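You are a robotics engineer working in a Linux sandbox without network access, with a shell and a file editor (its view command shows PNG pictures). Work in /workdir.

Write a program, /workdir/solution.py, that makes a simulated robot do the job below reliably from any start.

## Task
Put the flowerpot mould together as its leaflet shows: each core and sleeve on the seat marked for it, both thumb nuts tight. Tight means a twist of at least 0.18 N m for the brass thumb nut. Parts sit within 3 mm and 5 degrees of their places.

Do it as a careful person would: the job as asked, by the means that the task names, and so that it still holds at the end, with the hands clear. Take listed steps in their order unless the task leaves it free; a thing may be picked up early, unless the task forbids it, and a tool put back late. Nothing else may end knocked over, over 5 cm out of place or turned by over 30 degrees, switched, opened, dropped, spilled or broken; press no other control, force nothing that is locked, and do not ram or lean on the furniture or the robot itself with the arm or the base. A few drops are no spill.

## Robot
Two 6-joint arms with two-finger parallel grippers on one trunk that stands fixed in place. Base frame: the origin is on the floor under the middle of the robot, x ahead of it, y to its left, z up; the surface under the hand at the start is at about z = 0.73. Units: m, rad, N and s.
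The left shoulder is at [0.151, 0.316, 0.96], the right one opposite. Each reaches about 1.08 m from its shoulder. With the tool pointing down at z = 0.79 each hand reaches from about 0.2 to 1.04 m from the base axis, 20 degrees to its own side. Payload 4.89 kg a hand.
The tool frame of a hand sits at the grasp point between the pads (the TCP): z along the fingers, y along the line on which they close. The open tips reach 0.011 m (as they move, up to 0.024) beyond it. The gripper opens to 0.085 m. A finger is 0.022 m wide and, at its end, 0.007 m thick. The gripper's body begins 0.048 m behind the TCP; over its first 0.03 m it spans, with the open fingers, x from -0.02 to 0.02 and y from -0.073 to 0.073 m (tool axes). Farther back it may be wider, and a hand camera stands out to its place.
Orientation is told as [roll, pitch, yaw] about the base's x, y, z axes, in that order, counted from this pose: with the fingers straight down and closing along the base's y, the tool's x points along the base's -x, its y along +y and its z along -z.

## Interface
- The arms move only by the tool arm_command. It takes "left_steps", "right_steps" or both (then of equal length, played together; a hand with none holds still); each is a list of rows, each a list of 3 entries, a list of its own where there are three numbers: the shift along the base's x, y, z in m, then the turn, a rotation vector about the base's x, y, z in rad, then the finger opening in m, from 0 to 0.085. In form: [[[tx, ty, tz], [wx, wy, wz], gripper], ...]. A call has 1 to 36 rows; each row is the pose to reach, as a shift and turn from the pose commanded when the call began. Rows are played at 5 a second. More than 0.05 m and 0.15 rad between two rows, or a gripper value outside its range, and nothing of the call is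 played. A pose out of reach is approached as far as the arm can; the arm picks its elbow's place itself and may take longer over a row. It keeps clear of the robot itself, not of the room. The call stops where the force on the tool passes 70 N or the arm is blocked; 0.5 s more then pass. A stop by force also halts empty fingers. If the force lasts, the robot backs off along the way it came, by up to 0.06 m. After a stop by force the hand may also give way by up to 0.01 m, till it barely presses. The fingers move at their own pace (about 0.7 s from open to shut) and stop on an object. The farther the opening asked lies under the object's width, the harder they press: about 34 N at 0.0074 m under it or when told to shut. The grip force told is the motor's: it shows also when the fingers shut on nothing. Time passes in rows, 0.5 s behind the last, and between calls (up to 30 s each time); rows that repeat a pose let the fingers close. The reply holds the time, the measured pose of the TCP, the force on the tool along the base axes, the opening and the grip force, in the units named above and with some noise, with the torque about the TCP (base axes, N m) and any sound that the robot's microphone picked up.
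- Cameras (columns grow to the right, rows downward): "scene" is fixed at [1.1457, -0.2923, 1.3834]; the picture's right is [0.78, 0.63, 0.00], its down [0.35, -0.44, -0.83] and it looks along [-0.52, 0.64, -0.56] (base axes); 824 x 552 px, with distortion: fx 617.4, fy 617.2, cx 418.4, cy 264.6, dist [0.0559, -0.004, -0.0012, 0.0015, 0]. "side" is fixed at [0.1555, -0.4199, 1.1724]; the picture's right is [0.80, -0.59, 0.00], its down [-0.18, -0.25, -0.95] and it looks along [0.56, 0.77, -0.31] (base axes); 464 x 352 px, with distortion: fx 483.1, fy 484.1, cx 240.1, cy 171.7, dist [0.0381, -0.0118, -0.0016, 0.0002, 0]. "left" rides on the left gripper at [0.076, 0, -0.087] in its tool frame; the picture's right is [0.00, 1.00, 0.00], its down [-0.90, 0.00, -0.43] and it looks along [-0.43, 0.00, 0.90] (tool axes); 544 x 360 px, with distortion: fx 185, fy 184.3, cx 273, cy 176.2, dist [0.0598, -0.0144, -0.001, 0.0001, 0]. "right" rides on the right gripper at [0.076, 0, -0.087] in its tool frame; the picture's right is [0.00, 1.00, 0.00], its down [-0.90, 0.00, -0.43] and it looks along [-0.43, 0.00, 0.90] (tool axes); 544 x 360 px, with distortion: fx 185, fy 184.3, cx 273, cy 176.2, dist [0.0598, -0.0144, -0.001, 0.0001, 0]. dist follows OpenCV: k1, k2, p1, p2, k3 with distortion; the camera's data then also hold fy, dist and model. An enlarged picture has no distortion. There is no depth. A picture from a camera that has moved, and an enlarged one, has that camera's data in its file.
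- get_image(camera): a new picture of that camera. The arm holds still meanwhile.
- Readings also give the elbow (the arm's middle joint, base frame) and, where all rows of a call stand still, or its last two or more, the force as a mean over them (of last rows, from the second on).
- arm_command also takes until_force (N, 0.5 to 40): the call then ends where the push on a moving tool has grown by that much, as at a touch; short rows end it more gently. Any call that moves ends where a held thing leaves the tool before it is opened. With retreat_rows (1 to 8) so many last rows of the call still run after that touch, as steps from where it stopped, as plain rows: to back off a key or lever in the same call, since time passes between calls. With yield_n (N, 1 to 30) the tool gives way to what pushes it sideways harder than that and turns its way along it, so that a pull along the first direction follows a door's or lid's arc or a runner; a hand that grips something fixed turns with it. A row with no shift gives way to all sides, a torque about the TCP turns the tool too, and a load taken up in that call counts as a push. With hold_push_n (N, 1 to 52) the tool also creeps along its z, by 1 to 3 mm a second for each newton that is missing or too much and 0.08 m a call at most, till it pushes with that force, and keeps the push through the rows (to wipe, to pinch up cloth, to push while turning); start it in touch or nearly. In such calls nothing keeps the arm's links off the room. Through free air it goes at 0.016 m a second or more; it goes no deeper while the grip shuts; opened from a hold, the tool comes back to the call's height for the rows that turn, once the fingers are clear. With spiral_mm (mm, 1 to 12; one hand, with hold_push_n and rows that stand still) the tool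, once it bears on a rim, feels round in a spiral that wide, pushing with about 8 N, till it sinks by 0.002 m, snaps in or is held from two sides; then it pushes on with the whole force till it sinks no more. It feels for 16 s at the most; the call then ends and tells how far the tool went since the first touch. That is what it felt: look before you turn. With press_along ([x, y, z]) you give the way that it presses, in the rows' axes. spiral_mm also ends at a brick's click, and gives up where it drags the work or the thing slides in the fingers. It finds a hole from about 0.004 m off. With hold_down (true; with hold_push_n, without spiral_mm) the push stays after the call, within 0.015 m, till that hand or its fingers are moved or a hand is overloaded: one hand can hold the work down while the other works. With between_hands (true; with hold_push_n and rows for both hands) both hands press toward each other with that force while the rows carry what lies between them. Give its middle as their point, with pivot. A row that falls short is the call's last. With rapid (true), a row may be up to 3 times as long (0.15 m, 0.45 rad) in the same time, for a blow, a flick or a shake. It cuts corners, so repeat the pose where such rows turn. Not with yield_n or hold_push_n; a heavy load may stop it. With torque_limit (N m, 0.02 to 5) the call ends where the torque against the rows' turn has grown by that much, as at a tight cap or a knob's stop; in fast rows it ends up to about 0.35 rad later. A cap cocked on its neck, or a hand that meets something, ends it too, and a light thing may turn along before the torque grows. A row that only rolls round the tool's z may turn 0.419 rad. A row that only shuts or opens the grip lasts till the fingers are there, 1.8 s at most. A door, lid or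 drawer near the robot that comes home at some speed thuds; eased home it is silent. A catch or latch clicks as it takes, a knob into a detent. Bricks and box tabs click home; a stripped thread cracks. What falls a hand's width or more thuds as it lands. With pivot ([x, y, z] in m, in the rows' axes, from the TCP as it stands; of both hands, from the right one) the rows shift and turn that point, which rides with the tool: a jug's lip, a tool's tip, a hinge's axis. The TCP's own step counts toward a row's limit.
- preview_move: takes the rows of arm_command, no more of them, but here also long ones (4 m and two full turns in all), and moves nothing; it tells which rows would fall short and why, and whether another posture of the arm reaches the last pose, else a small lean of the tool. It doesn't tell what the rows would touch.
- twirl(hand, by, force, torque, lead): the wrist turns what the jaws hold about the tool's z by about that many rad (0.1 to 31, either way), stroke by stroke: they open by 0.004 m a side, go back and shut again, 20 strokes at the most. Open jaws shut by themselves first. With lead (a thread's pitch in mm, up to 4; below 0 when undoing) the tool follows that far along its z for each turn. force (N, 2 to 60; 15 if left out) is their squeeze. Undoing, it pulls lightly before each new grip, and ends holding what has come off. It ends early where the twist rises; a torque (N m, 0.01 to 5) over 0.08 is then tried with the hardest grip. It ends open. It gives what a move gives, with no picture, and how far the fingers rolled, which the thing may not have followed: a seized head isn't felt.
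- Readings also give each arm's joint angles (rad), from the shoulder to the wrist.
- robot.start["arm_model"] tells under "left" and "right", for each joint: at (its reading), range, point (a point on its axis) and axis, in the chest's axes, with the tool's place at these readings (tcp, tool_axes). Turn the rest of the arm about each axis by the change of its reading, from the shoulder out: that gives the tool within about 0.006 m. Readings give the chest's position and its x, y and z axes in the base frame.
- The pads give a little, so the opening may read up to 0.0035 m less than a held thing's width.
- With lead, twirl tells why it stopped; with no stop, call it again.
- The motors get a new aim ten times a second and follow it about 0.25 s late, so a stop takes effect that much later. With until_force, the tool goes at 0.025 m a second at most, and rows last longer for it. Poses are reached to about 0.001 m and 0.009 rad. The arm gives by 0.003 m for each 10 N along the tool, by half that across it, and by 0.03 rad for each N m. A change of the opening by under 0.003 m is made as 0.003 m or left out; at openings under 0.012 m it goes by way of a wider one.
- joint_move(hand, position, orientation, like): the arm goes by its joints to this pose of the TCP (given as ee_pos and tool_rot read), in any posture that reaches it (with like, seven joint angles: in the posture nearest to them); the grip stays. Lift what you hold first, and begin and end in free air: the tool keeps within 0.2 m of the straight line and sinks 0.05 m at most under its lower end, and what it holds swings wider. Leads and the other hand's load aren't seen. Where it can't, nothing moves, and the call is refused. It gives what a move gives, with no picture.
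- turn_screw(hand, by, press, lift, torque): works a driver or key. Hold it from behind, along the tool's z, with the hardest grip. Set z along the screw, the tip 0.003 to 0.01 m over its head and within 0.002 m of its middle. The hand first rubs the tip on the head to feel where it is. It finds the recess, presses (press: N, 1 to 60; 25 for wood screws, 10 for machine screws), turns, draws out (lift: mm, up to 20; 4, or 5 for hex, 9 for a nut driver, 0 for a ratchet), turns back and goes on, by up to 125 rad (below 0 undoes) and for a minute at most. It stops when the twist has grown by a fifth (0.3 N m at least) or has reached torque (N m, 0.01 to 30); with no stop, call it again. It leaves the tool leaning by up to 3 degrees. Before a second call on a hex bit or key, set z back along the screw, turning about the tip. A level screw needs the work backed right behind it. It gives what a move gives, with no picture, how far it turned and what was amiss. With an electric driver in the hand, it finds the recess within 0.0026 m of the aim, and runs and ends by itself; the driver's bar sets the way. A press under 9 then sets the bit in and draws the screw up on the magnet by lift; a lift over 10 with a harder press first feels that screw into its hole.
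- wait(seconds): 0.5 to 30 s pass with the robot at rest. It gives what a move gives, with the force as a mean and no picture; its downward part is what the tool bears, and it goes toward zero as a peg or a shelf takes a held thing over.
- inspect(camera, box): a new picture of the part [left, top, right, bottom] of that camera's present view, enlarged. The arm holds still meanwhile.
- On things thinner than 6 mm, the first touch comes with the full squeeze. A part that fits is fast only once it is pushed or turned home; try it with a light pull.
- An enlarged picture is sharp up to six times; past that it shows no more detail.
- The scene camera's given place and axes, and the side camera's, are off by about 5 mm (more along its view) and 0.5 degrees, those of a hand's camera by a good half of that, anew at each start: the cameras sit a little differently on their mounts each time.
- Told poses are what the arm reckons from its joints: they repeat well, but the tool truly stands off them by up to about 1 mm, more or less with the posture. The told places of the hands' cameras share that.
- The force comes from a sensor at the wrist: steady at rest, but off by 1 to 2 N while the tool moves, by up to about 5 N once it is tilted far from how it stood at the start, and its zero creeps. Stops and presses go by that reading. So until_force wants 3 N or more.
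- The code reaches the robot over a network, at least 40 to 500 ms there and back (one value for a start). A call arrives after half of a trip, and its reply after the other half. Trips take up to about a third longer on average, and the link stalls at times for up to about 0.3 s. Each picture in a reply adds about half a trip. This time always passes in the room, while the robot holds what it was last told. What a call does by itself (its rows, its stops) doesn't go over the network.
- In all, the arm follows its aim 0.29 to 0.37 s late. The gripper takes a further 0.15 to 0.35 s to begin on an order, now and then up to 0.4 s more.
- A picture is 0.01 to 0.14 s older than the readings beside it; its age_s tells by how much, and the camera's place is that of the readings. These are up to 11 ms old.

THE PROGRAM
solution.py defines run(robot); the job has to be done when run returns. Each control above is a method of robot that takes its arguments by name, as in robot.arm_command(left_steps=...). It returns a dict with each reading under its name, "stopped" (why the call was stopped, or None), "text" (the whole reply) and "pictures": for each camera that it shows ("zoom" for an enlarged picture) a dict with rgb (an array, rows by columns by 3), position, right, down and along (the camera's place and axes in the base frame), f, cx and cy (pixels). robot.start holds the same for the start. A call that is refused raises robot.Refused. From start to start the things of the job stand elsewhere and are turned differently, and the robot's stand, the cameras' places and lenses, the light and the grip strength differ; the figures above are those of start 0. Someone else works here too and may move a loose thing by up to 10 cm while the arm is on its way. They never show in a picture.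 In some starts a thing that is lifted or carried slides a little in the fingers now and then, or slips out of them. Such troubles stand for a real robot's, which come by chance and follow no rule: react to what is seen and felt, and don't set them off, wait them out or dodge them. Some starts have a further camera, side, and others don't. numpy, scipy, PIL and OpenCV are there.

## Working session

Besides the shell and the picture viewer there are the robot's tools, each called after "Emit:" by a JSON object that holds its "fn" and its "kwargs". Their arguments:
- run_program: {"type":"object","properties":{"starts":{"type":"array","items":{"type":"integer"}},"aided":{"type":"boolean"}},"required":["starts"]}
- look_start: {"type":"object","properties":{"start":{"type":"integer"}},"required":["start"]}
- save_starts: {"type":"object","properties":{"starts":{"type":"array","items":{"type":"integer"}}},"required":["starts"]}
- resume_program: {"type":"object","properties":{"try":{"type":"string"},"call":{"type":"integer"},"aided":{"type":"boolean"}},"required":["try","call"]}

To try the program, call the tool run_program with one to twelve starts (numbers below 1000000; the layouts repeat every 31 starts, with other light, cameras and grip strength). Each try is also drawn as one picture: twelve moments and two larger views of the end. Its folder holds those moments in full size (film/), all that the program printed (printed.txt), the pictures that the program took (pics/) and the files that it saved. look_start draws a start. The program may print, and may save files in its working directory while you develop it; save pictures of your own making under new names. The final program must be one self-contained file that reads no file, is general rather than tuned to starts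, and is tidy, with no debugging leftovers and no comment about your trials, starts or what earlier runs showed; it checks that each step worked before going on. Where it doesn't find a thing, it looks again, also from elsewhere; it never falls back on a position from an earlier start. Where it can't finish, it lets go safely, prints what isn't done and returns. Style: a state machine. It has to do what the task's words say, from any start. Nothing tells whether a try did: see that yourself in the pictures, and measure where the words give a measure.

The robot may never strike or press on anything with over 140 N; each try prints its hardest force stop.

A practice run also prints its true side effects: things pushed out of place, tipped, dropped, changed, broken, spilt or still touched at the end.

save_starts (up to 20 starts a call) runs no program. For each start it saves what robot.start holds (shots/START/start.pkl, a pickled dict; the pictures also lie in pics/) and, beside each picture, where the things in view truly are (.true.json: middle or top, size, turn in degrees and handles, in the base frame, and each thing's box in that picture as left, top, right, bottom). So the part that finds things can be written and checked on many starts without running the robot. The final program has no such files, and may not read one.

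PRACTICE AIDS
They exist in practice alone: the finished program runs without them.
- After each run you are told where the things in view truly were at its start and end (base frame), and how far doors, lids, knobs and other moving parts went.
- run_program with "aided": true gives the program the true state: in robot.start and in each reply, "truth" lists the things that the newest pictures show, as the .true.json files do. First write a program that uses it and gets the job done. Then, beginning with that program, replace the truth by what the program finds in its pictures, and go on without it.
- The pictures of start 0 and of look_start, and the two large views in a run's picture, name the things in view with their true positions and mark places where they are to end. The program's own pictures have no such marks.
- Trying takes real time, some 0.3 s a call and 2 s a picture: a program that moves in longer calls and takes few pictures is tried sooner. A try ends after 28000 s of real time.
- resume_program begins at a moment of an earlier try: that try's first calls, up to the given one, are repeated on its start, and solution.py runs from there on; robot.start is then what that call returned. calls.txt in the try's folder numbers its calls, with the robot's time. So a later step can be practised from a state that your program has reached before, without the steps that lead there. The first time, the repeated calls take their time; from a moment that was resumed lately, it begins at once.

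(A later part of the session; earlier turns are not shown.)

Emit:
{"fn": "run_program", "kwargs": {"starts": [2003,2118,2231,2342,2460,2577], "aided": false}}

```text
start 2003: the program ran to its end; ended at 982 s after 395 calls; force stops 0; side effects: none; picture: runs/029_start2003/film.png
truly, at the start (base frame, m): small brass core middle [0.533, 0.5, 0.748], turned -90.0 degrees; yellow mould sleeve middle [0.394, 0.352, 0.747], turned 48.0 degrees; white pouring cup middle [0.478, 0.205, 0.745], turned -90.0 degrees; medium brass core middle [0.588, 0.5, 0.749], turned -90.0 degrees; red mould sleeve middle [0.718, 0.139, 0.747], turned 127.0 degrees; white pouring cup middle [0.533, 0.205, 0.745], turned -90.0 degrees; large brass core middle [0.478, 0.5, 0.751], turned -90.0 degrees; blue mould sleeve middle [0.644, 0.443, 0.747], turned 110.0 degrees; white pouring cup middle [0.588, 0.205, 0.745], turned -90.0 degrees; black clamp bar middle [0.323, 0.504, 0.735], turned -82.0 degrees; steel spacer middle [0.333, 0.268, 0.747], turned -102.0 degrees; steel spacer middle [0.536, 0.362, 0.747], turned -141.0 degrees; brass thumb nut middle [0.601, 0.345, 0.737], turned -83.0 degrees; brass thumb nut middle [0.636, 0.246, 0.737], turned 15.0 degrees; glazed wall pane middle [0.561, 0.035, 0.789], turned -90.0 degrees; glazed wall pane middle [0.525, 0.035, 0.789], turned -90.0 degrees
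truly, at the end (base frame, m): small brass core middle [0.498, 0.398, 0.749], turned -90.0 degrees; yellow mould sleeve middle [0.498, 0.398, 0.761], turned 48.0 degrees; white pouring cup middle [0.498, 0.398, 0.791], turned -88.0 degrees; medium brass core middle [0.498, 0.355, 0.75], turned -93.0 degrees; red mould sleeve middle [0.498, 0.355, 0.761], turned 133.0 degrees; white pouring cup middle [0.498, 0.312, 0.791], turned -90.0 degrees; large brass core middle [0.498, 0.312, 0.752], turned -53.0 degrees; blue mould sleeve middle [0.498, 0.312, 0.761], turned 110.0 degrees; white pouring cup middle [0.498, 0.355, 0.791], turned -90.0 degrees; black clamp bar middle [0.498, 0.355, 0.783], turned -90.0 degrees; steel spacer middle [0.498, 0.433, 0.761], turned -103.0 degrees; steel spacer middle [0.498, 0.277, 0.761], turned 128.0 degrees; brass thumb nut middle [0.498, 0.433, 0.795], turned -35.0 degrees; brass thumb nut middle [0.498, 0.277, 0.795], turned 63.0 degrees; mould leaflet middle [0.867, 0.363, 0.863], turned -94.0 degrees; brick plinth middle [0.545, -0.13, 0.74], turned -90.0 degrees

start 2118: the program ran to its end; ended at 917 s after 420 calls; force stops 0; side effects: none; picture: runs/029_start2118/film.png
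truly, at the start (base frame, m): small brass core middle [0.683, 0.45, 0.748], turned -90.0 degrees; yellow mould sleeve middle [0.779, 0.083, 0.747], turned -106.0 degrees; white pouring cup middle [0.628, 0.155, 0.745], turned -90.0 degrees; medium brass core middle [0.738, 0.45, 0.749], turned -90.0 degrees; red mould sleeve middle [0.801, 0.42, 0.747], turned -163.0 degrees; white pouring cup middle [0.683, 0.155, 0.745], turned -90.0 degrees; large brass core middle [0.628, 0.45, 0.751], turned -90.0 degrees; blue mould sleeve middle [0.472, 0.125, 0.747], turned 173.0 degrees; white pouring cup middle [0.738, 0.155, 0.745], turned -90.0 degrees; black clamp bar middle [0.806, 0.273, 0.735], turned 93.0 degrees; steel spacer middle [0.721, 0.315, 0.747], turned -3.0 degrees; steel spacer middle [0.553, 0.22, 0.747], turned 32.0 degrees; brass thumb nut middle [0.801, 0.476, 0.737], turned -18.0 degrees; brass thumb nut middle [0.845, 0.542, 0.737], turned -90.0 degrees; green door panel middle [0.635, -0.015, 0.789], turned -90.0 degrees; glazed wall pane middle [0.675, -0.015, 0.789], turned -90.0 degrees
truly, at the end (base frame, m): small brass core middle [0.648, 0.348, 0.749], turned -90.0 degrees; yellow mould sleeve middle [0.648, 0.349, 0.761], turned -114.0 degrees; white pouring cup middle [0.649, 0.348, 0.791], turned -90.0 degrees; medium brass core middle [0.648, 0.305, 0.75], turned -98.0 degrees; red mould sleeve middle [0.648, 0.306, 0.761], turned -163.0 degrees; white pouring cup middle [0.648, 0.305, 0.791], turned -90.0 degrees; large brass core middle [0.648, 0.262, 0.752], turned -60.0 degrees; blue mould sleeve middle [0.648, 0.262, 0.761], turned 173.0 degrees; white pouring cup middle [0.649, 0.263, 0.791], turned -90.0 degrees; black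 clamp bar middle [0.648, 0.305, 0.783], turned 90.0 degrees; steel spacer middle [0.648, 0.384, 0.761], turned -3.0 degrees; steel spacer middle [0.648, 0.227, 0.761], turned 31.0 degrees; brass thumb nut middle [0.648, 0.227, 0.795], turned 24.0 degrees; brass thumb nut middle [0.648, 0.383, 0.795], turned -40.0 degrees; mould leaflet middle [0.997, 0.275, 0.863], turned -85.0 degrees; grooved white post middle [0.817, 0.024, 0.801], turned -90.0 degrees

start 2231: the program ran to its end; ended at 1044 s after 400 calls; force stops 0; side effects: none; picture: runs/029_start2231/film.png
truly, at the start (base frame, m): small brass core middle [0.683, 0.45, 0.748], turned -90.0 degrees; yellow mould sleeve middle [0.693, 0.513, 0.747], turned -10.0 degrees; white pouring cup middle [0.628, 0.155, 0.745], turned -90.0 degrees; medium brass core middle [0.738, 0.45, 0.749], turned -90.0 degrees; red mould sleeve middle [0.46, 0.428, 0.747], turned 23.0 degrees; white pouring cup middle [0.683, 0.155, 0.745], turned -90.0 degrees; large brass core middle [0.628, 0.45, 0.751], turned -90.0 degrees; blue mould sleeve middle [0.551, 0.252, 0.747], turned 52.0 degrees; white pouring cup middle [0.738, 0.155, 0.745], turned -90.0 degrees; black clamp bar middle [0.797, 0.395, 0.735], turned -93.0 degrees; steel spacer middle [0.884, 0.168, 0.747], turned -173.0 degrees; steel spacer middle [0.742, 0.244, 0.747], turned 45.0 degrees; brass thumb nut middle [0.867, 0.339, 0.737], turned -4.0 degrees; brass thumb nut middle [0.473, 0.349, 0.737], turned 149.0 degrees; green door panel middle [0.635, -0.015, 0.789], turned -90.0 degrees; glazed wall pane middle [0.675, -0.015, 0.789], turned -90.0 degrees
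truly, at the end (base frame, m): small brass core middle [0.648, 0.348, 0.749], turned -90.0 degrees; yellow mould sleeve middle [0.648, 0.348, 0.761], turned -11.0 degrees; white pouring cup middle [0.648, 0.348, 0.791], turned -90.0 degrees; medium brass core middle [0.648, 0.305, 0.75], turned -99.0 degrees; red mould sleeve middle [0.648, 0.305, 0.761], turned 22.0 degrees; white pouring cup middle [0.648, 0.305, 0.791], turned -90.0 degrees; large brass core middle [0.648, 0.262, 0.752], turned -60.0 degrees; blue mould sleeve middle [0.648, 0.262, 0.761], turned 52.0 degrees; white pouring cup middle [0.648, 0.262, 0.791], turned -90.0 degrees; black clamp bar middle [0.648, 0.305, 0.783], turned -90.0 degrees; steel spacer middle [0.648, 0.383, 0.761], turned -173.0 degrees; steel spacer middle [0.648, 0.227, 0.761], turned 44.0 degrees; brass thumb nut middle [0.648, 0.383, 0.795], turned 32.0 degrees; brass thumb nut middle [0.648, 0.227, 0.795], turned -172.0 degrees; green door panel middle [0.635, -0.015, 0.789], turned -90.0 degrees; glazed wall pane middle [0.675, -0.015, 0.789], turned -90.0 degrees

start 2342: the program ran to its end; ended at 441 s after 245 calls; force stops 0; side effects: none; picture: runs/029_start2342/film.png
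truly, at the start (base frame, m): small brass core middle [0.533, 0.5, 0.748], turned -90.0 degrees; yellow mould sleeve middle [0.372, 0.286, 0.747], turned -91.0 degrees; white pouring cup middle [0.478, 0.205, 0.745], turned -90.0 degrees; medium brass core middle [0.588, 0.5, 0.749], turned -90.0 degrees; red mould sleeve middle [0.417, 0.455, 0.747], turned 20.0 degrees; white pouring cup middle [0.533, 0.205, 0.745], turned -90.0 degrees; large brass core middle [0.478, 0.5, 0.751], turned -90.0 degrees; blue mould sleeve middle [0.414, 0.555, 0.747], turned -128.0 degrees; white pouring cup middle [0.588, 0.205, 0.745], turned -90.0 degrees; black clamp bar middle [0.681, 0.392, 0.735], turned 92.0 degrees; steel spacer middle [0.626, 0.393, 0.747], turned -62.0 degrees; steel spacer middle [0.644, 0.199, 0.747], turned -98.0 degrees; brass thumb nut middle [0.609, 0.555, 0.737], turned -154.0 degrees; brass thumb nut middle [0.534, 0.574, 0.737], turned 48.0 degrees; green door panel middle [0.485, 0.035, 0.789], turned -90.0 degrees; glazed wall pane middle [0.525, 0.035, 0.789], turned -90.0 degrees
truly, at the end (base frame, m): small brass core middle [0.533, 0.5, 0.748], turned -90.0 degrees; yellow mould sleeve middle [0.372, 0.286, 0.747], turned -91.0 degrees; white pouring cup middle [0.478, 0.205, 0.745], turned -90.0 degrees; medium brass core middle [0.588, 0.5, 0.749], turned -90.0 degrees; red mould sleeve middle [0.417, 0.455, 0.747], turned 20.0 degrees; white pouring cup middle [0.533, 0.205, 0.745], turned -90.0 degrees; large brass core middle [0.478, 0.5, 0.751], turned -90.0 degrees; blue mould sleeve middle [0.414, 0.555, 0.747], turned -128.0 degrees; white pouring cup middle [0.588, 0.205, 0.745], turned -90.0 degrees; black clamp bar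 middle [0.681, 0.392, 0.735], turned 92.0 degrees; steel spacer middle [0.626, 0.393, 0.747], turned -62.0 degrees; steel spacer middle [0.644, 0.199, 0.747], turned -98.0 degrees; brass thumb nut middle [0.609, 0.555, 0.737], turned -154.0 degrees; brass thumb nut middle [0.534, 0.574, 0.737], turned 48.0 degrees; green door panel middle [0.485, 0.035, 0.789], turned -90.0 degrees; glazed wall pane middle [0.525, 0.035, 0.789], turned -90.0 degrees
GRASP: the large core is not where it was
GRASP: the large core is not where it was
GRASP: the large core is not where it was
GRASP: the large core is not where it was
GRASP: the large core is not where it was
a large core is not to be found
not done: large core on the large seat
not done: medium core on the medium seat
not done: small core on the small seat
not done: yellow sleeve on the small seat
not done: red sleeve on the medium seat
not done: blue sleeve on the large seat
not done: spacer on the left stud
not done: spacer on the right stud
not done: clamp bar on the studs
not done: thumb nut on the left stud
not done: thumb nut on the right stud
not done: pouring cup on the small sleeve's hole
not done: pouring cup on the medium sleeve's hole
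not done: pouring cup on the large sleeve's hole

start 2460: the program ran to its end; ended at 918 s after 412 calls; force stops 0; side effects: none; picture: runs/029_start2460/film.png
truly, at the start (base frame, m): small brass core middle [0.583, 0.45, 0.748], turned -90.0 degrees; yellow mould sleeve middle [0.454, 0.211, 0.747], turned -19.0 degrees; white pouring cup middle [0.528, 0.155, 0.745], turned -90.0 degrees; medium brass core middle [0.638, 0.45, 0.749], turned -90.0 degrees; red mould sleeve middle [0.465, 0.075, 0.747], turned -128.0 degrees; white pouring cup middle [0.583, 0.155, 0.745], turned -90.0 degrees; large brass core middle [0.528, 0.45, 0.751], turned -90.0 degrees; blue mould sleeve middle [0.763, 0.206, 0.747], turned 35.0 degrees; white pouring cup middle [0.638, 0.155, 0.745], turned -90.0 degrees; black clamp bar middle [0.703, 0.305, 0.735], turned -90.0 degrees; steel spacer middle [0.634, 0.252, 0.747], turned -140.0 degrees; steel spacer middle [0.684, 0.145, 0.747], turned 21.0 degrees; brass thumb nut middle [0.608, 0.326, 0.737], turned 166.0 degrees; brass thumb nut middle [0.76, 0.416, 0.737], turned -146.0 degrees; green door panel middle [0.535, -0.015, 0.789], turned -90.0 degrees; glazed wall pane middle [0.575, -0.015, 0.789], turned -90.0 degrees
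truly, at the end (base frame, m): small brass core middle [0.548, 0.348, 0.749], turned -89.0 degrees; yellow mould sleeve middle [0.548, 0.349, 0.761], turned -19.0 degrees; white pouring cup middle [0.547, 0.348, 0.791], turned -90.0 degrees; medium brass core middle [0.548, 0.305, 0.75], turned -98.0 degrees; red mould sleeve middle [0.547, 0.306, 0.761], turned -127.0 degrees; white pouring cup middle [0.548, 0.306, 0.791], turned -90.0 degrees; large brass core middle [0.548, 0.262, 0.752], turned -82.0 degrees; blue mould sleeve middle [0.547, 0.262, 0.761], turned 37.0 degrees; white pouring cup middle [0.548, 0.263, 0.791], turned -90.0 degrees; black clamp bar middle [0.548, 0.306, 0.783], turned -90.0 degrees; steel spacer middle [0.548, 0.383, 0.761], turned -140.0 degrees; steel spacer middle [0.548, 0.227, 0.761], turned -46.0 degrees; brass thumb nut middle [0.548, 0.227, 0.795], turned 135.0 degrees; brass thumb nut middle [0.548, 0.383, 0.795], turned -101.0 degrees; grooved white post middle [0.717, 0.024, 0.801], turned -90.0 degrees; mould leaflet middle [0.926, 0.274, 0.863], turned -92.0 degrees
GRASP: the blue sleeve is not where it was

start 2577: the program ran to its end; ended at 1414 s after 568 calls; force stops 0; side effects: none; picture: runs/029_start2577/film.png
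truly, at the start (base frame, m): small brass core middle [0.683, 0.5, 0.748], turned -90.0 degrees; yellow mould sleeve middle [0.873, 0.264, 0.747], turned -65.0 degrees; white pouring cup middle [0.628, 0.205, 0.745], turned -90.0 degrees; medium brass core middle [0.738, 0.5, 0.749], turned -90.0 degrees; red mould sleeve middle [0.758, 0.139, 0.747], turned -77.0 degrees; white pouring cup middle [0.683, 0.205, 0.745], turned -90.0 degrees; large brass core middle [0.628, 0.5, 0.751], turned -90.0 degrees; blue mould sleeve middle [0.521, 0.362, 0.747], turned -10.0 degrees; white pouring cup middle [0.738, 0.205, 0.745], turned -90.0 degrees; black clamp bar middle [0.798, 0.329, 0.735], turned -84.0 degrees; steel spacer middle [0.603, 0.442, 0.747], turned 45.0 degrees; steel spacer middle [0.883, 0.325, 0.747], turned -15.0 degrees; brass thumb nut middle [0.741, 0.381, 0.737], turned -86.0 degrees; brass thumb nut middle [0.734, 0.44, 0.737], turned -83.0 degrees; green door panel middle [0.635, 0.035, 0.789], turned -90.0 degrees; glazed wall pane middle [0.675, 0.035, 0.789], turned -90.0 degrees
truly, at the end (base frame, m): small brass core middle [0.648, 0.398, 0.749], turned -88.0 degrees; yellow mould sleeve middle [0.648, 0.398, 0.761], turned -61.0 degrees; white pouring cup middle [0.648, 0.398, 0.791], turned -89.0 degrees; medium brass core middle [0.648, 0.355, 0.75], turned -129.0 degrees; red mould sleeve middle [0.648, 0.355, 0.761], turned -100.0 degrees; white pouring cup middle [0.648, 0.355, 0.791], turned -90.0 degrees; large brass core middle [0.648, 0.312, 0.752], turned -60.0 degrees; blue mould sleeve middle [0.647, 0.312, 0.761], turned -10.0 degrees; white pouring cup middle [0.648, 0.312, 0.791], turned -90.0 degrees; black clamp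 bar middle [0.648, 0.355, 0.783], turned -90.0 degrees; steel spacer middle [0.648, 0.277, 0.761], turned 157.0 degrees; steel spacer middle [0.648, 0.433, 0.761], turned -68.0 degrees; brass thumb nut middle [0.648, 0.277, 0.795], turned -44.0 degrees; brass thumb nut middle [0.648, 0.433, 0.795], turned -44.0 degrees; green door panel middle [0.635, 0.035, 0.789], turned -90.0 degrees; glazed wall pane middle [0.675, 0.035, 0.789], turned -90.0 degrees
CARRY: stopped in row 7 (left hand): the held thing left the tool; the commanded pose is now the measured one
CARRY: the medium core has shifted in the fingers
CARRY: stopped in row 6 (left hand): the held thing left the tool; the commanded pose is now the measured one
CARRY: the spacer has shifted in the fingers
```

View /workdir/runs/029_start2342/film.png

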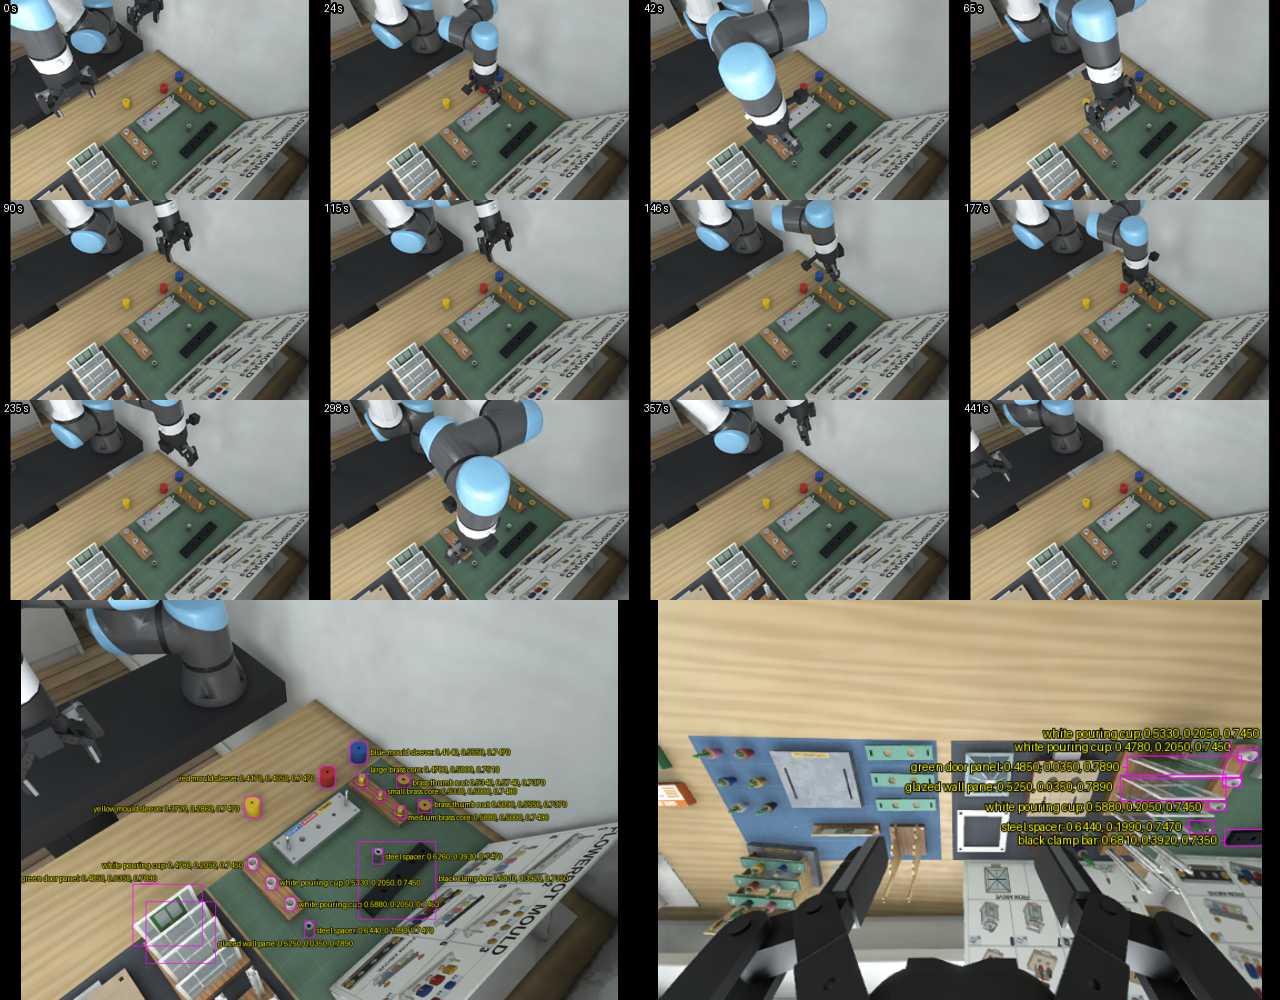

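```bash
cd /workdir && cat runs/029_start2342/printed.txt; ls runs/029_start2342 runs/029_start2342/pics | head -150; head -80 runs/029_start2342/calls.txt | cut -c1-200
```

```text
GRASP: the large core is not where it was
GRASP: the large core is not where it was
GRASP: the large core is not where it was
GRASP: the large core is not where it was
GRASP: the large core is not where it was
a large core is not to be found
not done: large core on the large seat
not done: medium core on the medium seat
not done: small core on the small seat
not done: yellow sleeve on the small seat
not done: red sleeve on the medium seat
not done: blue sleeve on the large seat
not done: spacer on the left stud
not done: spacer on the right stud
not done: clamp bar on the studs
not done: thumb nut on the left stud
not done: thumb nut on the right stud
not done: pouring cup on the small sleeve's hole
not done: pouring cup on the medium sleeve's hole
not done: pouring cup on the large sleeve's hole
runs/029_start2342:
calls.txt
film
film.png
pics
printed.txt
solution.py

runs/029_start2342/pics:
000_left.json
000_left.png
000_right.json
000_right.png
000_scene.json
000_scene.png
000_side.json
000_side.png
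004_zoom.json
004_zoom.png
006_zoom.json
006_zoom.png
009_zoom.json
009_zoom.png
011_zoom.json
011_zoom.png
014_zoom.json
014_zoom.png
016_zoom.json
016_zoom.png
019_zoom.json
019_zoom.png
021_zoom.json
021_zoom.png
024_zoom.json
024_zoom.png
027_zoom.json
027_zoom.png
028_zoom.json
028_zoom.png
029_zoom.json
029_zoom.png
030_zoom.json
030_zoom.png
031_zoom.json
031_zoom.png
034_zoom.json
034_zoom.png
035_zoom.json
035_zoom.png
036_zoom.json
036_zoom.png
037_zoom.json
037_zoom.png
038_zoom.json
038_zoom.png
040_zoom.json
040_zoom.png
041_zoom.json
041_zoom.png
043_zoom.json
043_zoom.png
044_zoom.json
044_zoom.png
045_zoom.json
045_zoom.png
047_zoom.json
047_zoom.png
048_zoom.json
048_zoom.png
050_zoom.json
050_zoom.png
051_zoom.json
051_zoom.png
052_zoom.json
052_zoom.png
054_zoom.json
054_zoom.png
055_zoom.json
055_zoom.png
057_zoom.json
057_zoom.png
058_zoom.json
058_zoom.png
059_zoom.json
059_zoom.png
062_zoom.json
062_zoom.png
063_zoom.json
063_zoom.png
064_zoom.json
064_zoom.png
065_zoom.json
065_zoom.png
066_zoom.json
066_zoom.png
068_zoom.json
068_zoom.png
069_zoom.json
069_zoom.png
071_zoom.json
071_zoom.png
072_zoom.json
072_zoom.png
073_zoom.json
073_zoom.png
075_zoom.json
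075_zoom.png
076_zoom.json
076_zoom.png
077_zoom.json
077_zoom.png
079_zoom.json
079_zoom.png
080_zoom.json
080_zoom.png
082_zoom.json
082_zoom.png
085_zoom.json
085_zoom.png
088_zoom.json
088_zoom.png
092_zoom.json
092_zoom.png
097_zoom.json
097_zoom.png
099_zoom.json
099_zoom.png
102_zoom.json
102_zoom.png
104_zoom.json
104_zoom.png
110_zoom.json
110_zoom.png
112_zoom.json
112_zoom.png
115_zoom.json
115_zoom.png
117_zoom.json
117_zoom.png
122_zoom.json
122_zoom.png
125_zoom.json
125_zoom.png
127_zoom.json
127_zoom.png
130_zoom.json
130_zoom.png
135_zoom.json
135_zoom.png
137_zoom.json
1 2.7 s arm_command
2 5.4 s arm_command
3 5.5 s inspect
4 8.4 s arm_command
5 8.5 s inspect
6 10.5 s arm_command
7 10.5 s inspect
8 14.3 s arm_command
9 14.4 s inspect
10 16.4 s arm_command
11 16.4 s inspect
12 20.2 s arm_command
13 20.4 s inspect
14 24.2 s arm_command
15 24.3 s inspect
16 27.1 s arm_command
17 27.2 s inspect
18 29.7 s arm_command
19 29.8 s inspect
20 36.5 s arm_command
21 36.6 s inspect
22 37.7 s inspect
23 38.0 s inspect
24 38.2 s inspect
25 38.6 s inspect
26 41.7 s arm_command
27 41.8 s inspect
28 42.6 s inspect
29 43.0 s inspect
30 43.2 s inspect
31 43.7 s inspect
32 46.5 s arm_command
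33 46.6 s inspect
34 47.6 s inspect
35 48.0 s inspect
36 48.3 s inspect
37 48.5 s inspect
38 51.4 s arm_command
39 51.5 s inspect
40 52.7 s inspect
41 53.2 s inspect
42 53.7 s inspect
43 53.9 s inspect
44 56.6 s arm_command
45 56.6 s inspect
46 57.9 s inspect
47 58.1 s inspect
48 58.4 s inspect
49 59.0 s inspect
50 64.7 s arm_command
51 64.8 s inspect
52 65.7 s inspect
53 66.0 s inspect
54 66.3 s inspect
55 66.7 s inspect
56 69.5 s arm_command
57 69.6 s inspect
58 70.5 s inspect
59 70.9 s inspect
60 71.2 s inspect
61 71.4 s inspect
62 74.2 s arm_command
63 74.3 s inspect
64 75.2 s inspect
65 75.8 s inspect
66 76.3 s inspect
67 76.5 s inspect
68 80.4 s arm_command
69 80.4 s inspect
70 83.4 s arm_command
71 83.5 s inspect
72 90.1 s arm_command
73 90.2 s inspect
74 98.4 s arm_command
75 99.5 s arm_command
76 99.6 s inspect
77 100.8 s arm_command
78 102.5 s arm_command
79 104.7 s arm_command
80 104.7 s inspect
```

```bash
cd /workdir && wc -l src/* && cat src/10_head* src/20_view*
```

```text
   66 src/10_head.py
  109 src/20_view.py
   80 src/30_plate.py
  292 src/40_parts.py
  122 src/45_astray.py
  264 src/50_room.py
  307 src/60_plan.py
  114 src/70_hand.py
  532 src/80_job.py
 1886 total
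"""Puts the flowerpot mould together with the left arm and its hand camera.

The leaflet's order is kept: cores, sleeves, spacers, clamp bar, thumb nuts, pouring cups.
Lengths are in metres, angles in radians, forces in newtons.
"""
from dataclasses import dataclass, field, replace
from enum import Enum, auto
from functools import lru_cache, partial
from itertools import product

import cv2
import numpy as np
from scipy.ndimage import maximum_filter1d
from scipy.spatial.transform import Rotation

MM = 0.001
UP = np.array([0.0, 0.0, 1.0])


# ---------------------------------------------------------------- geometry

def turn(vector):
    return Rotation.from_rotvec(vector).as_matrix()


def rot_z(angle):
    c, s = np.cos(angle), np.sin(angle)
    return np.array([[c, -s, 0.0], [s, c, 0.0], [0.0, 0.0, 1.0]])


def wrap(angle, period=2 * np.pi):
    return (angle + period / 2) % period - period / 2


def unit(vectors):
    return vectors / np.maximum(np.linalg.norm(vectors, axis=-1, keepdims=True), 1e-12)


def flat_distance(a, b):
    return float(np.hypot(a[0] - b[0], a[1] - b[1]))


def circle(radius, z=0.0, centre=(0.0, 0.0), count=32):
    """Points of a level circle, each followed by its tangent."""
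    a = (np.arange(count) + 0.5) * 2 * np.pi / count
    return np.stack([centre[0] + radius * np.cos(a), centre[1] + radius * np.sin(a),
                     np.full(count, z), -np.sin(a), np.cos(a), 0 * a], 1)


def segment(a, b, count):
    """Points of a straight edge, short of its ends, each followed by its tangent."""
    a, b = np.asarray(a, float), np.asarray(b, float)
    share = ((np.arange(count) + 1) / (count + 1))[:, None]
    return np.hstack([a + share * (b - a), np.tile(unit(b - a), (count, 1))])


def rectangle(centre, half, z, step):
    corners = [(centre[0] + sx * half[0], centre[1] + sy * half[1], z)
               for sx, sy in ((-1, -1), (1, -1), (1, 1), (-1, 1))]
    return np.vstack([segment(a, b, max(3, int(flat_distance(a, b) / step)))
                      for a, b in zip(corners, corners[1:] + corners[:1])])


def moved(outline, axes, origin):
    return np.hstack([outline[:, :3] @ axes.T + origin, outline[:, 3:] @ axes.T])


# ---------------------------------------------------------------- pictures

class View:
    """A picture and its camera; `mount` is the camera's shift and turn on its bracket."""

    def __init__(self, picture, mount=None):
        self.rgb = cv2.GaussianBlur(picture["rgb"].astype(np.float32), (0, 0), 0.7)
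        self.focal = np.array([picture["f"], picture.get("fy", picture["f"])])
        self.middle = np.array([picture["cx"], picture["cy"]])
        self.dist = picture.get("dist")
        u, _, v = np.linalg.svd(np.array([picture[k] for k in ("right", "down", "along")]))
        self.told = np.array(picture["position"], float), u @ v
        self.remount(np.zeros(6) if mount is None else mount)

    def remount(self, mount):
        position, axes = self.told
        self.position = position + axes.T @ mount[:3]
        self.axes = turn(mount[3:]) @ axes

    def project(self, points):
        local = (np.asarray(points, float) - self.position) @ self.axes.T
        xy = local[..., :2] / np.maximum(local[..., 2:], 1e-3)
        if self.dist is not None:
            k1, k2, p1, p2 = self.dist[:4]
            x, y = xy[..., 0], xy[..., 1]
            r2 = np.minimum(x * x + y * y, 4.0)
            k = 1 + k1 * r2 + k2 * r2 * r2
            xy = np.stack([x * k + 2 * p1 * x * y + p2 * (r2 + 2 * x * x),
                           y * k + p1 * (r2 + 2 * y * y) + 2 * p2 * x * y], -1)
        return xy * self.focal + self.middle

    def pixel_size(self, point):
        return max(float((np.asarray(point) - self.position) @ self.axes[2]), 0.02) / self.focal[0]

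    def inside(self, pixels, border=0.0):
        size = np.array(self.rgb.shape[1::-1]) - 1
        return np.all((pixels >= border) & (pixels <= size - border), -1)

    def sample(self, pixels, how=cv2.INTER_LINEAR):
        grid = pixels.reshape(len(pixels), -1, 2).astype(np.float32)
        found = cv2.remap(self.rgb, grid[..., 0], grid[..., 1], how, borderMode=cv2.BORDER_REPLICATE)
        return found.reshape(pixels.shape[:-1] + (3,))

    def colours(self, points):
        return self.sample(self.project(points))

    def ground(self, centre, half, step):
        """The level square round `centre` as seen from straight above, and its points."""
        ticks = np.arange(-round(half / step), round(half / step) + 1) * step
        x, y = np.meshgrid(ticks, ticks, indexing="ij")
        points = np.stack([x, y, 0 * x], -1) + centre
        pixels = self.project(points)
        return self.sample(pixels), points, self.inside(pixels)

    def edges(self, outline, reach):
        """The strongest colour step within `reach` of each outline point: pixel, normal, found."""
        pixels = self.project(outline[:, :3])
        along = unit(self.project(outline[:, :3] + 1e-4 * outline[:, 3:]) - pixels)
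        normal = np.stack([-along[:, 1], along[:, 0]], 1)
        reach = max(reach / self.pixel_size(outline[:, :3].mean(0)), 2.0)
        steps = np.arange(-np.ceil(2 * reach) - 2, np.ceil(2 * reach) + 3) * 0.5
        probes = (pixels[:, None, None] + steps[None, :, None, None] * normal[:, None, None]
                  + np.array([-1.0, 0.0, 1.0])[None, None, :, None] * along[:, None, None])
        profile = self.sample(probes, cv2.INTER_CUBIC).mean(2)
        slope = np.linalg.norm(profile[:, 2:] - profile[:, :-2], axis=2)
        steps = steps[2:-2]
        before, here, after = slope[:, :-2], slope[:, 1:-1], slope[:, 2:]
        level = profile[:, 2:-2].mean(2)
        peak = (here >= before) & (here >= after) & (here > 1.5 + 0.02 * level)
        best = np.argmax(peak * here / (level + 40) * np.exp(-0.5 * (steps / reach) ** 2), 1)
        row = np.arange(len(outline))
        a, b, c = before[row, best], here[row, best], after[row, best]
        offset = steps[best] + 0.5 * np.clip(0.5 * (a - c) / np.minimum(a - 2 * b + c, -1e-6), -1, 1)
        hits = pixels + offset[:, None] * normal
        return hits, normal, peak[row, best] & self.inside(hits, 2.5)


def solve(residuals, start, scale, stiffness, rounds=4):
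    """Robust Gauss-Newton; `stiffness` ties each unknown to zero change, per unit of residual."""
    x = np.array(start, float)
    tie = np.diag(np.broadcast_to(np.asarray(stiffness, float), x.shape) ** 2)
    for _ in range(rounds):
        r = residuals(x)
        slopes = np.stack([(residuals(x + 1e-6 * e) - r) / 1e-6 for e in np.eye(len(x))], 1)
        weighted = slopes / (1 + (r / scale) ** 2)[:, None]
        x -= np.linalg.solve(weighted.T @ slopes + tie, weighted.T @ r + tie @ (x - start))
    return x


def misses(view, outline, edges):
    hits, normal, found = edges
    return np.sum((view.project(outline[found, :3]) - hits[found]) * normal[found], 1)


def fit(views, outlines_at, start, reaches, stiffness=1.0):
    """Moves an outline for each view onto its edges; gives the unknowns and the share that lies on one."""
    def residuals(y):
        return np.concatenate([misses(*each) for each in zip(views, outlines_at(y), edges)])

    x = np.array(start, float)
    for reach in reaches:
        outlines = outlines_at(x)
        pixel = views[0].pixel_size(outlines[0][:, :3].mean(0))
        edges = [view.edges(outline, reach) for view, outline in zip(views, outlines)]
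        if sum(found.sum() for _, _, found in edges) < 2 * len(x):
            return x, 0.0
        x = solve(residuals, x, max(0.2 * reach / pixel, 0.4), stiffness)
    return x, np.sum(np.abs(residuals(x)) < max(0.3 * MM / pixel, 0.8)) / sum(map(len, outlines))
```

```bash
cd /workdir && cat src/30_plate.py src/40_parts.py
```

```text
# ---------------------------------------------------------------- the base plate
# Its frame: origin in the middle seat on the top face, y along the seats, the labels toward -x.

TABLE_GUESS = 0.73
PLATE_HEIGHT = 0.014
PLATE_MIDDLE, PLATE_HALF = (-0.002, 0.0), (0.032, 0.092)
SEAT_PITCH = 0.043
LABEL_X, LABEL_HALF = -0.027, (0.005, 0.0195)
STUD_Y, STUD_HEIGHT = 0.078, 0.0505
SEATS = (SEAT_PITCH, 0.0, -SEAT_PITCH)
LABEL_COLOURS = ((200, 170, 40), (170, 50, 50), (45, 75, 150))
PLATE_OUTLINE = np.vstack(
    [rectangle(PLATE_MIDDLE, PLATE_HALF, 0.0, 4 * MM)]
    + [rectangle((LABEL_X, y), LABEL_HALF, 0.0, 3 * MM) for y in SEATS]
    + [circle(radius * MM, centre=(0.0, y), count=20) for y, radius in zip(SEATS, (4.0, 5.0, 6.0))])


def plate_outline(pose):
    return moved(PLATE_OUTLINE, rot_z(pose[3]), pose[:3])


def tinted(rgb):
    """Brightness and stressed colour differences, for matching under any light."""
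    log = np.log(rgb + 15.0)
    return np.stack([0.6 * log.mean(-1), log[..., 0] - log[..., 1],
                     0.5 * (log[..., 0] + log[..., 1]) - log[..., 2]], -1).astype(np.float32)


def plate_sketch(yaw, step):
    """How the plate looks from above, and which pixels of that count."""
    ticks = np.arange(-round(0.108 / step), round(0.108 / step) + 1) * step
    local = np.stack(np.meshgrid(ticks, ticks, indexing="ij"), -1) @ rot_z(yaw)[:2, :2]
    beyond = np.max(np.abs(local - PLATE_MIDDLE) - PLATE_HALF, -1)
    sketch = np.where(beyond[..., None] < 0, (165, 168, 172), (55, 72, 62)).astype(np.float32)
    for y, colour, radius in zip(SEATS, LABEL_COLOURS, (4 * MM, 5 * MM, 6 * MM)):
        sketch[np.all(np.abs(local - (LABEL_X, y)) < LABEL_HALF, -1)] = colour
        sketch[np.linalg.norm(local - (0.0, y), axis=-1) < radius] = 90
    sketch, used = tinted(cv2.GaussianBlur(sketch, (0, 0), 0.7)), beyond < 6 * MM
    return (sketch - sketch[used].mean(0)) * used[..., None], used.astype(np.float32)


def match_plate(view, centre, reach, yaws, step):
    """The plate's pose within `reach` of `centre` that matches best, and how well (up to 1)."""
    image, points, _ = view.ground(centre, reach + 0.108, step)
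    image = tinted(image)
    best = (None, -1.0)
    for yaw in yaws:
        sketch, used = plate_sketch(yaw, step)
        spread = cv2.matchTemplate((image ** 2).sum(-1), used, cv2.TM_CCORR) - sum(
            cv2.matchTemplate(image[..., k].copy(), used, cv2.TM_CCORR) ** 2 for k in range(3)) / used.sum()
        score = cv2.matchTemplate(image, sketch, cv2.TM_CCORR) / np.sqrt(
            np.maximum(spread, 1.0) * (sketch ** 2).sum())
        i, j = np.unravel_index(np.argmax(score), score.shape)
        if score[i, j] > best[1]:
            best = (np.append(points[i + len(used) // 2, j + len(used) // 2], yaw), float(score[i, j]))
    return best


def measure_plate(view, guess):
    """The plate's pose as this one view has it, and the share of its outline that is borne out."""
    pose, _ = match_plate(view, guess[:3], 0.025, [guess[3]], 1 * MM)
    return fit([view], lambda x: [plate_outline(x)], pose, np.array([3, 2.2, 1.5, 1, 0.8]) * MM, (20, 20, 20, 2))


def calibrate(views, poses):
    """The camera's mount and the plate's pose that agree with all views, and the median miss."""
    edges = [view.edges(plate_outline(pose), 1 * MM) for view, pose in zip(views, poses)]

    def residuals(x):
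        outline = plate_outline(x[6:])
        for view in views:
            view.remount(x[:6])
        return np.concatenate([misses(view, outline, found) for view, found in zip(views, edges)])

    x = np.append(np.zeros(6), np.median(poses, 0))
    for scale in (8.0, 2.0, 0.6):
        x = solve(residuals, x, scale, [100] * 3 + [50] * 3 + [1] * 4)
    return x[:6], x[6:], float(np.median(np.abs(residuals(x))))



# ---------------------------------------------------------------- the parts
# A part's frame: origin in the middle of the face that it rests on, z up along its axis.

@dataclass(frozen=True, eq=False)
class Kind:
    name: str
    profile: np.ndarray      # (radius, height) of the outside, from the bottom up
    bores: np.ndarray        # radii of the openings in the bottom and the top face
    tint: tuple              # ranges of log(red / green) and log(green / blue)

    @property
    def radius(self):
        return self.profile[:, 0].max()

    @property
    def height(self):
        return self.profile[-1, 1]

    @property
    def peg(self):
        return -self.profile[0, 1]

    @property
    def band(self):
        """The heights between which it is widest; the fingers hold it there."""
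        return self.profile[self.profile[:, 0] == self.radius, 1]

    @property
    def lying_tilt(self):
        """The tilt at which it lies on its side: a core rests on its flange and its tip."""
        radius, height = self.profile[-2]
        return np.pi / 2 + np.arctan2(self.radius - radius, max(height - self.band[1], MM))


def kind(name, profile, bores, tint):
    return Kind(name, np.array(profile) * MM, np.array(bores) * MM, tint)


def core(name, peg, flange, top, height):
    return kind(name, [(peg - 1, -9), (peg, -8), (peg, 0), (flange, 0), (flange, 7), (flange - 1, 8),
                       (flange - 2.2, 8), (top + 0.9, height - 1), (top, height)], (0, 0), YELLOW)


def tube(name, radius, height, bores, tint):
    return kind(name, [(radius, 0), (radius, height)], bores, tint)


YELLOW, RED, BLUE = ((-0.1, 0.45), (0.45, 3)), ((0.45, 3), (-0.4, 0.5)), ((-3, -0.15), (-3, -0.25))
GREY, BLACK = ((-0.2, 0.2), (-0.25, 0.25)), ((-0.25, 0.2), (-0.4, 0.2))
CORES = (core("small core", 4, 9, 4.6, 19), core("medium core", 5, 11, 5.85, 22),
         core("large core", 6, 13, 7.05, 25))
SLEEVES = (tube("yellow sleeve", 15, 34, (9.4, 2.95), YELLOW), tube("red sleeve", 17, 34, (11.4, 2.95), RED),
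           tube("blue sleeve", 19, 34, (13.4, 2.95), BLUE))
SPACER = tube("spacer", 8, 34, (4.4, 4.4), GREY)
NUT = kind("thumb nut", [(7, 0), (7, 5), (13, 5), (13, 14)], (3.25, 3.25), YELLOW)
CUP = kind("pouring cup", [(3.8, -9), (4.8, -8), (4.8, 0), (9, 0), (9, 14)], (0, 7.35), GREY)
BAR = tube("clamp bar", 18, 10, (5.1, 5.1), BLACK)
BAR_HALF = (0.091, 0.018)
BAR_HOLES = ((-STUD_Y, 3.4 * MM), (STUD_Y, 3.4 * MM)) + tuple((y, BAR.bores[1]) for y in SEATS)


@dataclass(eq=False)
class Part:
    kind: Kind
    origin: np.ndarray
    axes: np.ndarray = field(default_factory=lambda: np.eye(3))
    support: float = 0.0     # share of its outline that the pictures bore out

    def at(self, height):
        return self.origin + height * self.axes[:, 2]

    def local(self, points):
        return (points - self.origin) @ self.axes

    @property
    def middle(self):
        return self.at((self.kind.height - self.kind.peg) / 2)

    @property
    def yaw(self):
        return float(np.arctan2(-self.axes[0, 1], self.axes[1, 1]))

    @property
    def tilt(self):
        return float(np.arccos(np.clip(self.axes[2, 2], -1, 1)))

    @property
    def upright(self):
        return self.tilt < 0.01

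    @property
    def span(self):
        """Its least and its greatest y."""
        radii, heights = self.kind.profile.T
        along = np.clip(self.axes[1, 2], -1, 1)
        return self.origin[1] + np.array([np.min(heights * along - radii * np.sqrt(1 - along ** 2)),
                                          np.max(heights * along + radii * np.sqrt(1 - along ** 2))])

    @property
    def width(self):
        return float(np.ptp(self.span))

    def end_for_end(self):
        return Part(self.kind, self.at(self.kind.band.sum()), self.axes @ turn([0.0, np.pi, 0.0]), self.support)


def centred(sort, middle, axes):
    return Part(sort, middle - (sort.height - sort.peg) / 2 * axes[:, 2], axes)


def attitude(tilt, toward):
    """The axes of a round part whose top is tilted toward a level direction; its y stays level."""
    return rot_z(toward) @ turn([0.0, tilt, 0.0])


def top_outline(sort):
    rims = [circle(sort.profile[-1, 0], sort.height, count=40)]
    return np.vstack(rims + [circle(sort.bores[1], sort.height, count=28)] * bool(sort.bores[1]))


def bore_outlines(sort, eye):
    """The rims of the openings that face `eye`."""
    return [circle(bore, height, count=int(bore / (0.4 * MM)) + 12)
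            for bore, height, outward in zip(sort.bores, (-sort.peg, sort.height), (-1, 1))
            if bore and outward * unit(eye - height * UP)[2] > 0.2]


def round_outline(sort, eye, with_peg):
    """The rims and flanks of a round part that can be seen from `eye`, in the part's frame."""
    radii, heights = sort.profile.T
    rims = {sort.height: radii[-1], **{height: sort.radius for height in sort.band}}
    if with_peg:
        rims[heights[0]] = radii[0]
    pieces = [circle(radius, height, count=int(radius / (0.4 * MM)) + 8) for height, radius in rims.items()]
    pieces += bore_outlines(sort, eye)
    toward, away = np.arctan2(eye[1], eye[0]), np.hypot(eye[0], eye[1])
    for (r0, h0), (r1, h1) in zip(sort.profile[:-1], sort.profile[1:]):
        if h1 - h0 > 4 * MM and (h0 >= 0 or with_peg):
            cosine = (r0 + (r1 - r0) / (h1 - h0) * (eye[2] - h0)) / max(away, 1e-6)
            count = int((h1 - h0) * away / np.linalg.norm(eye) / (1.5 * MM)) + 1
            for a in toward + np.arccos(cosine) * np.array([-1, 1]) if abs(cosine) < 0.9 else ():
                pieces.append(segment(rot_z(a) @ (r0, 0.0, h0), rot_z(a) @ (r1, 0.0, h1), count))
    outline = np.vstack(pieces)
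    rays = outline[:, None, :3] + unit(eye - outline[:, :3])[:, None] * (np.arange(1, 40) * MM)[:, None]
    depth = np.interp(rays[..., 2], heights, radii, 0, 0) - np.hypot(rays[..., 0], rays[..., 1])
    return outline[depth.max(1) < 0.05 * MM]


def bar_outline(eye):
    """The bar's holes, and on each side the top edge or, if that side shows, the bottom edge."""
    pieces = [circle(radius, BAR.height, (x, 0.0), 16) for x, radius in BAR_HOLES]
    for axis, count in ((0, 10), (1, 36)):
        for sign in (-1, 1):
            ends = np.zeros((2, 3))
            ends[:, axis] = sign * BAR_HALF[axis]
            ends[:, 1 - axis] = -BAR_HALF[1 - axis], BAR_HALF[1 - axis]
            ends[:, 2] = 0.0 if sign * eye[axis] > BAR_HALF[axis] else BAR.height
            pieces.append(segment(*ends, count))
    return np.vstack(pieces)


def outline_of(part, view, with_peg=False):
    eye = part.local(view.position)
    return bar_outline(eye) if part.kind is BAR else round_outline(part.kind, eye, with_peg)


def refine(views, part, outlines, reaches, stiffness):
    """Fits a part's shift and its turn about its middle, starting from where it is thought to be."""
    def changed(x):
        return centred(part.kind, part.middle + x[:3], turn(x[3:]) @ part.axes)

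    def outlines_at(x):
        guess = changed(x)
        return [moved(outline, guess.axes, guess.origin) for outline in outlines]

    x, support = fit(views, outlines_at, np.zeros(6), np.array(reaches) * MM, stiffness)
    return replace(changed(x), support=support)


def best_first(parts):
    return sorted(parts, key=lambda part: -part.support)


def best_of(parts):
    return best_first(parts)[0]


# How stiffly a fit keeps a part's x, y, z and its turn about them.
FREE, FIXED = 10.0, 1e7
STANDING = (FREE, FREE, FIXED, FIXED, FIXED, FIXED)
SLIDING = (FREE, FREE, FIXED, FIXED, FIXED, 1.0)
NEARBY = (4000.0, 4000.0, FIXED, FIXED, FIXED, 30.0)
TUMBLED = (FREE, FREE, 200.0, 1.0, 1.0, 1.0)


def has_tint(colour, tint):
    red, green, blue = np.moveaxis(np.log(colour + 8.0), -1, 0)
    return ((tint[0][0] < red - green) & (red - green < tint[0][1])
            & (tint[1][0] < green - blue) & (green - blue < tint[1][1]))


def face_matches(view, part):
    """Whether the top face has the part's colour, is even, and is brighter than its opening."""
    sort, bore = part.kind, part.kind.bores[1]
    ring = circle((sort.profile[-1, 0] + bore) / 2, sort.height)
    face = view.colours(moved(ring, part.axes, part.origin)[:, :3])
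    hole = view.colours(moved(circle(0.5 * bore, sort.height), part.axes, part.origin)[:, :3])
    colour = np.median(face, 0)
    even = np.percentile(np.linalg.norm(tinted(face) - tinted(colour), axis=1), 75) < 0.4
    hollow = not bore or np.percentile(hole.sum(1), 30) < (0.9 if sort is CUP else 0.7) * colour.sum()
    return has_tint(colour, sort.tint) and even and hollow


def peaks(score, least, apart, count):
    """Indices of the best local maxima."""
    tops = np.argwhere((score >= cv2.dilate(score, np.ones((2 * apart + 1,) * 2))) & (score > least))
    return [tuple(t) for t in tops[np.argsort(-score[tuple(tops.T)])][:count]]


def edge_field(image):
    """The edges' direction at each pixel as a doubled angle, of length 1 where there is a clear edge."""
    log = np.log(image + 25.0)
    slope = cv2.Sobel(log, -1, 0, 1) + 1j * cv2.Sobel(log, -1, 1, 0)
    doubled = (slope ** 2).sum(-1)
    return doubled / (np.abs(doubled) + 0.08)


def outline_score(edges, outline, step):
    """For each pixel: how well an outline centred there runs along the edges (up to 1)."""
    half = int(np.abs(outline[:, :2]).max() / step) + 2
    kernel = np.zeros((2 * half + 1,) * 2, complex)
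    cells = np.round(outline[:, :2] / step).astype(int) + half
    np.add.at(kernel, tuple(cells.T), -(outline[:, 3] + 1j * outline[:, 4]) ** 2 / len(outline))
    return sum(cv2.filter2D(pick(edges).astype(np.float32), -1, pick(kernel).astype(np.float32),
                            borderType=cv2.BORDER_CONSTANT) for pick in (np.real, np.imag))


def find_round(view, sort, centre, reach):
    """The upright parts of one kind that rest at the height of `centre`, within `reach` of it."""
    top = np.asarray(centre) + sort.height * UP
    step = max(view.pixel_size(top), sort.profile[-1, 0] / 16)
    image, points, seen = view.ground(top, reach + sort.radius + 2 * step, step)
    outline = top_outline(sort)
    score = outline_score(edge_field(image) * seen, outline, step)
    found = []
    for cell in peaks(score, 0.4, 3, 8):
        part = Part(sort, points[cell] - sort.height * UP)
        part = refine([view], part, [outline], (1.2 + step / MM, 0.8, 0.6), STANDING)
        if (part.support > 0.62 and np.abs(part.origin - centre).max() < reach and face_matches(view, part)
                and all(flat_distance(part.origin, other.origin) > sort.radius for other in found)):
            found.append(part)
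    return found


BAR_YAWS = np.arange(60) * np.pi / 60


def find_bar(view, centre, reach):
    """The bar, if it lies at the height of `centre` within `reach` of it."""
    step = 1.5 * MM
    image, points, seen = view.ground(np.asarray(centre) + BAR.height * UP, reach + BAR_HALF[0], step)
    edges = edge_field(image) * seen
    outline = bar_outline(UP)
    scores = np.array([outline_score(edges, moved(outline, rot_z(yaw), 0), step) for yaw in BAR_YAWS])
    best = None
    for cell in peaks(scores.max(0), 0.15, 3, 6):
        part = Part(BAR, points[cell] - BAR.height * UP, rot_z(BAR_YAWS[np.argmax(scores[:, cell[0], cell[1]])]))
        part = refine([view], part, [outline_of(part, view)], (4, 3, 2, 1.2, 0.8), SLIDING)
        face = moved(rectangle((0, 0), (0.085, 0.012), BAR.height, 8 * MM), part.axes, part.origin)[:, :3]
        if (part.support > (best.support if best else 0.55) and np.abs(part.origin - centre).max() < reach
                and has_tint(np.median(view.colours(face), 0), BAR.tint)):
            best = part
    return [best] if best else []


def find(view, sort, centre, reach):
    return find_bar(view, centre, reach) if sort is BAR else find_round(view, sort, centre, reach)


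def confirm(view, part):
    """A part measured anew within a few millimetres of its known place; None if it isn't there."""
    if not part.upright:
        outline, stiffness, least = outline_of(part, view, True), NEARBY, 0.35
    elif part.kind is BAR:
        outline, stiffness, least = outline_of(part, view), SLIDING, 0.55
    else:
        outline, stiffness, least = top_outline(part.kind), STANDING, 0.55
    seen = best_of([refine([view], part, [outline], reaches, stiffness)
                    for reaches in ((3, 2, 1.2, 0.6), (1.2, 0.8, 0.6))])
    return seen if seen.support > least else None
```

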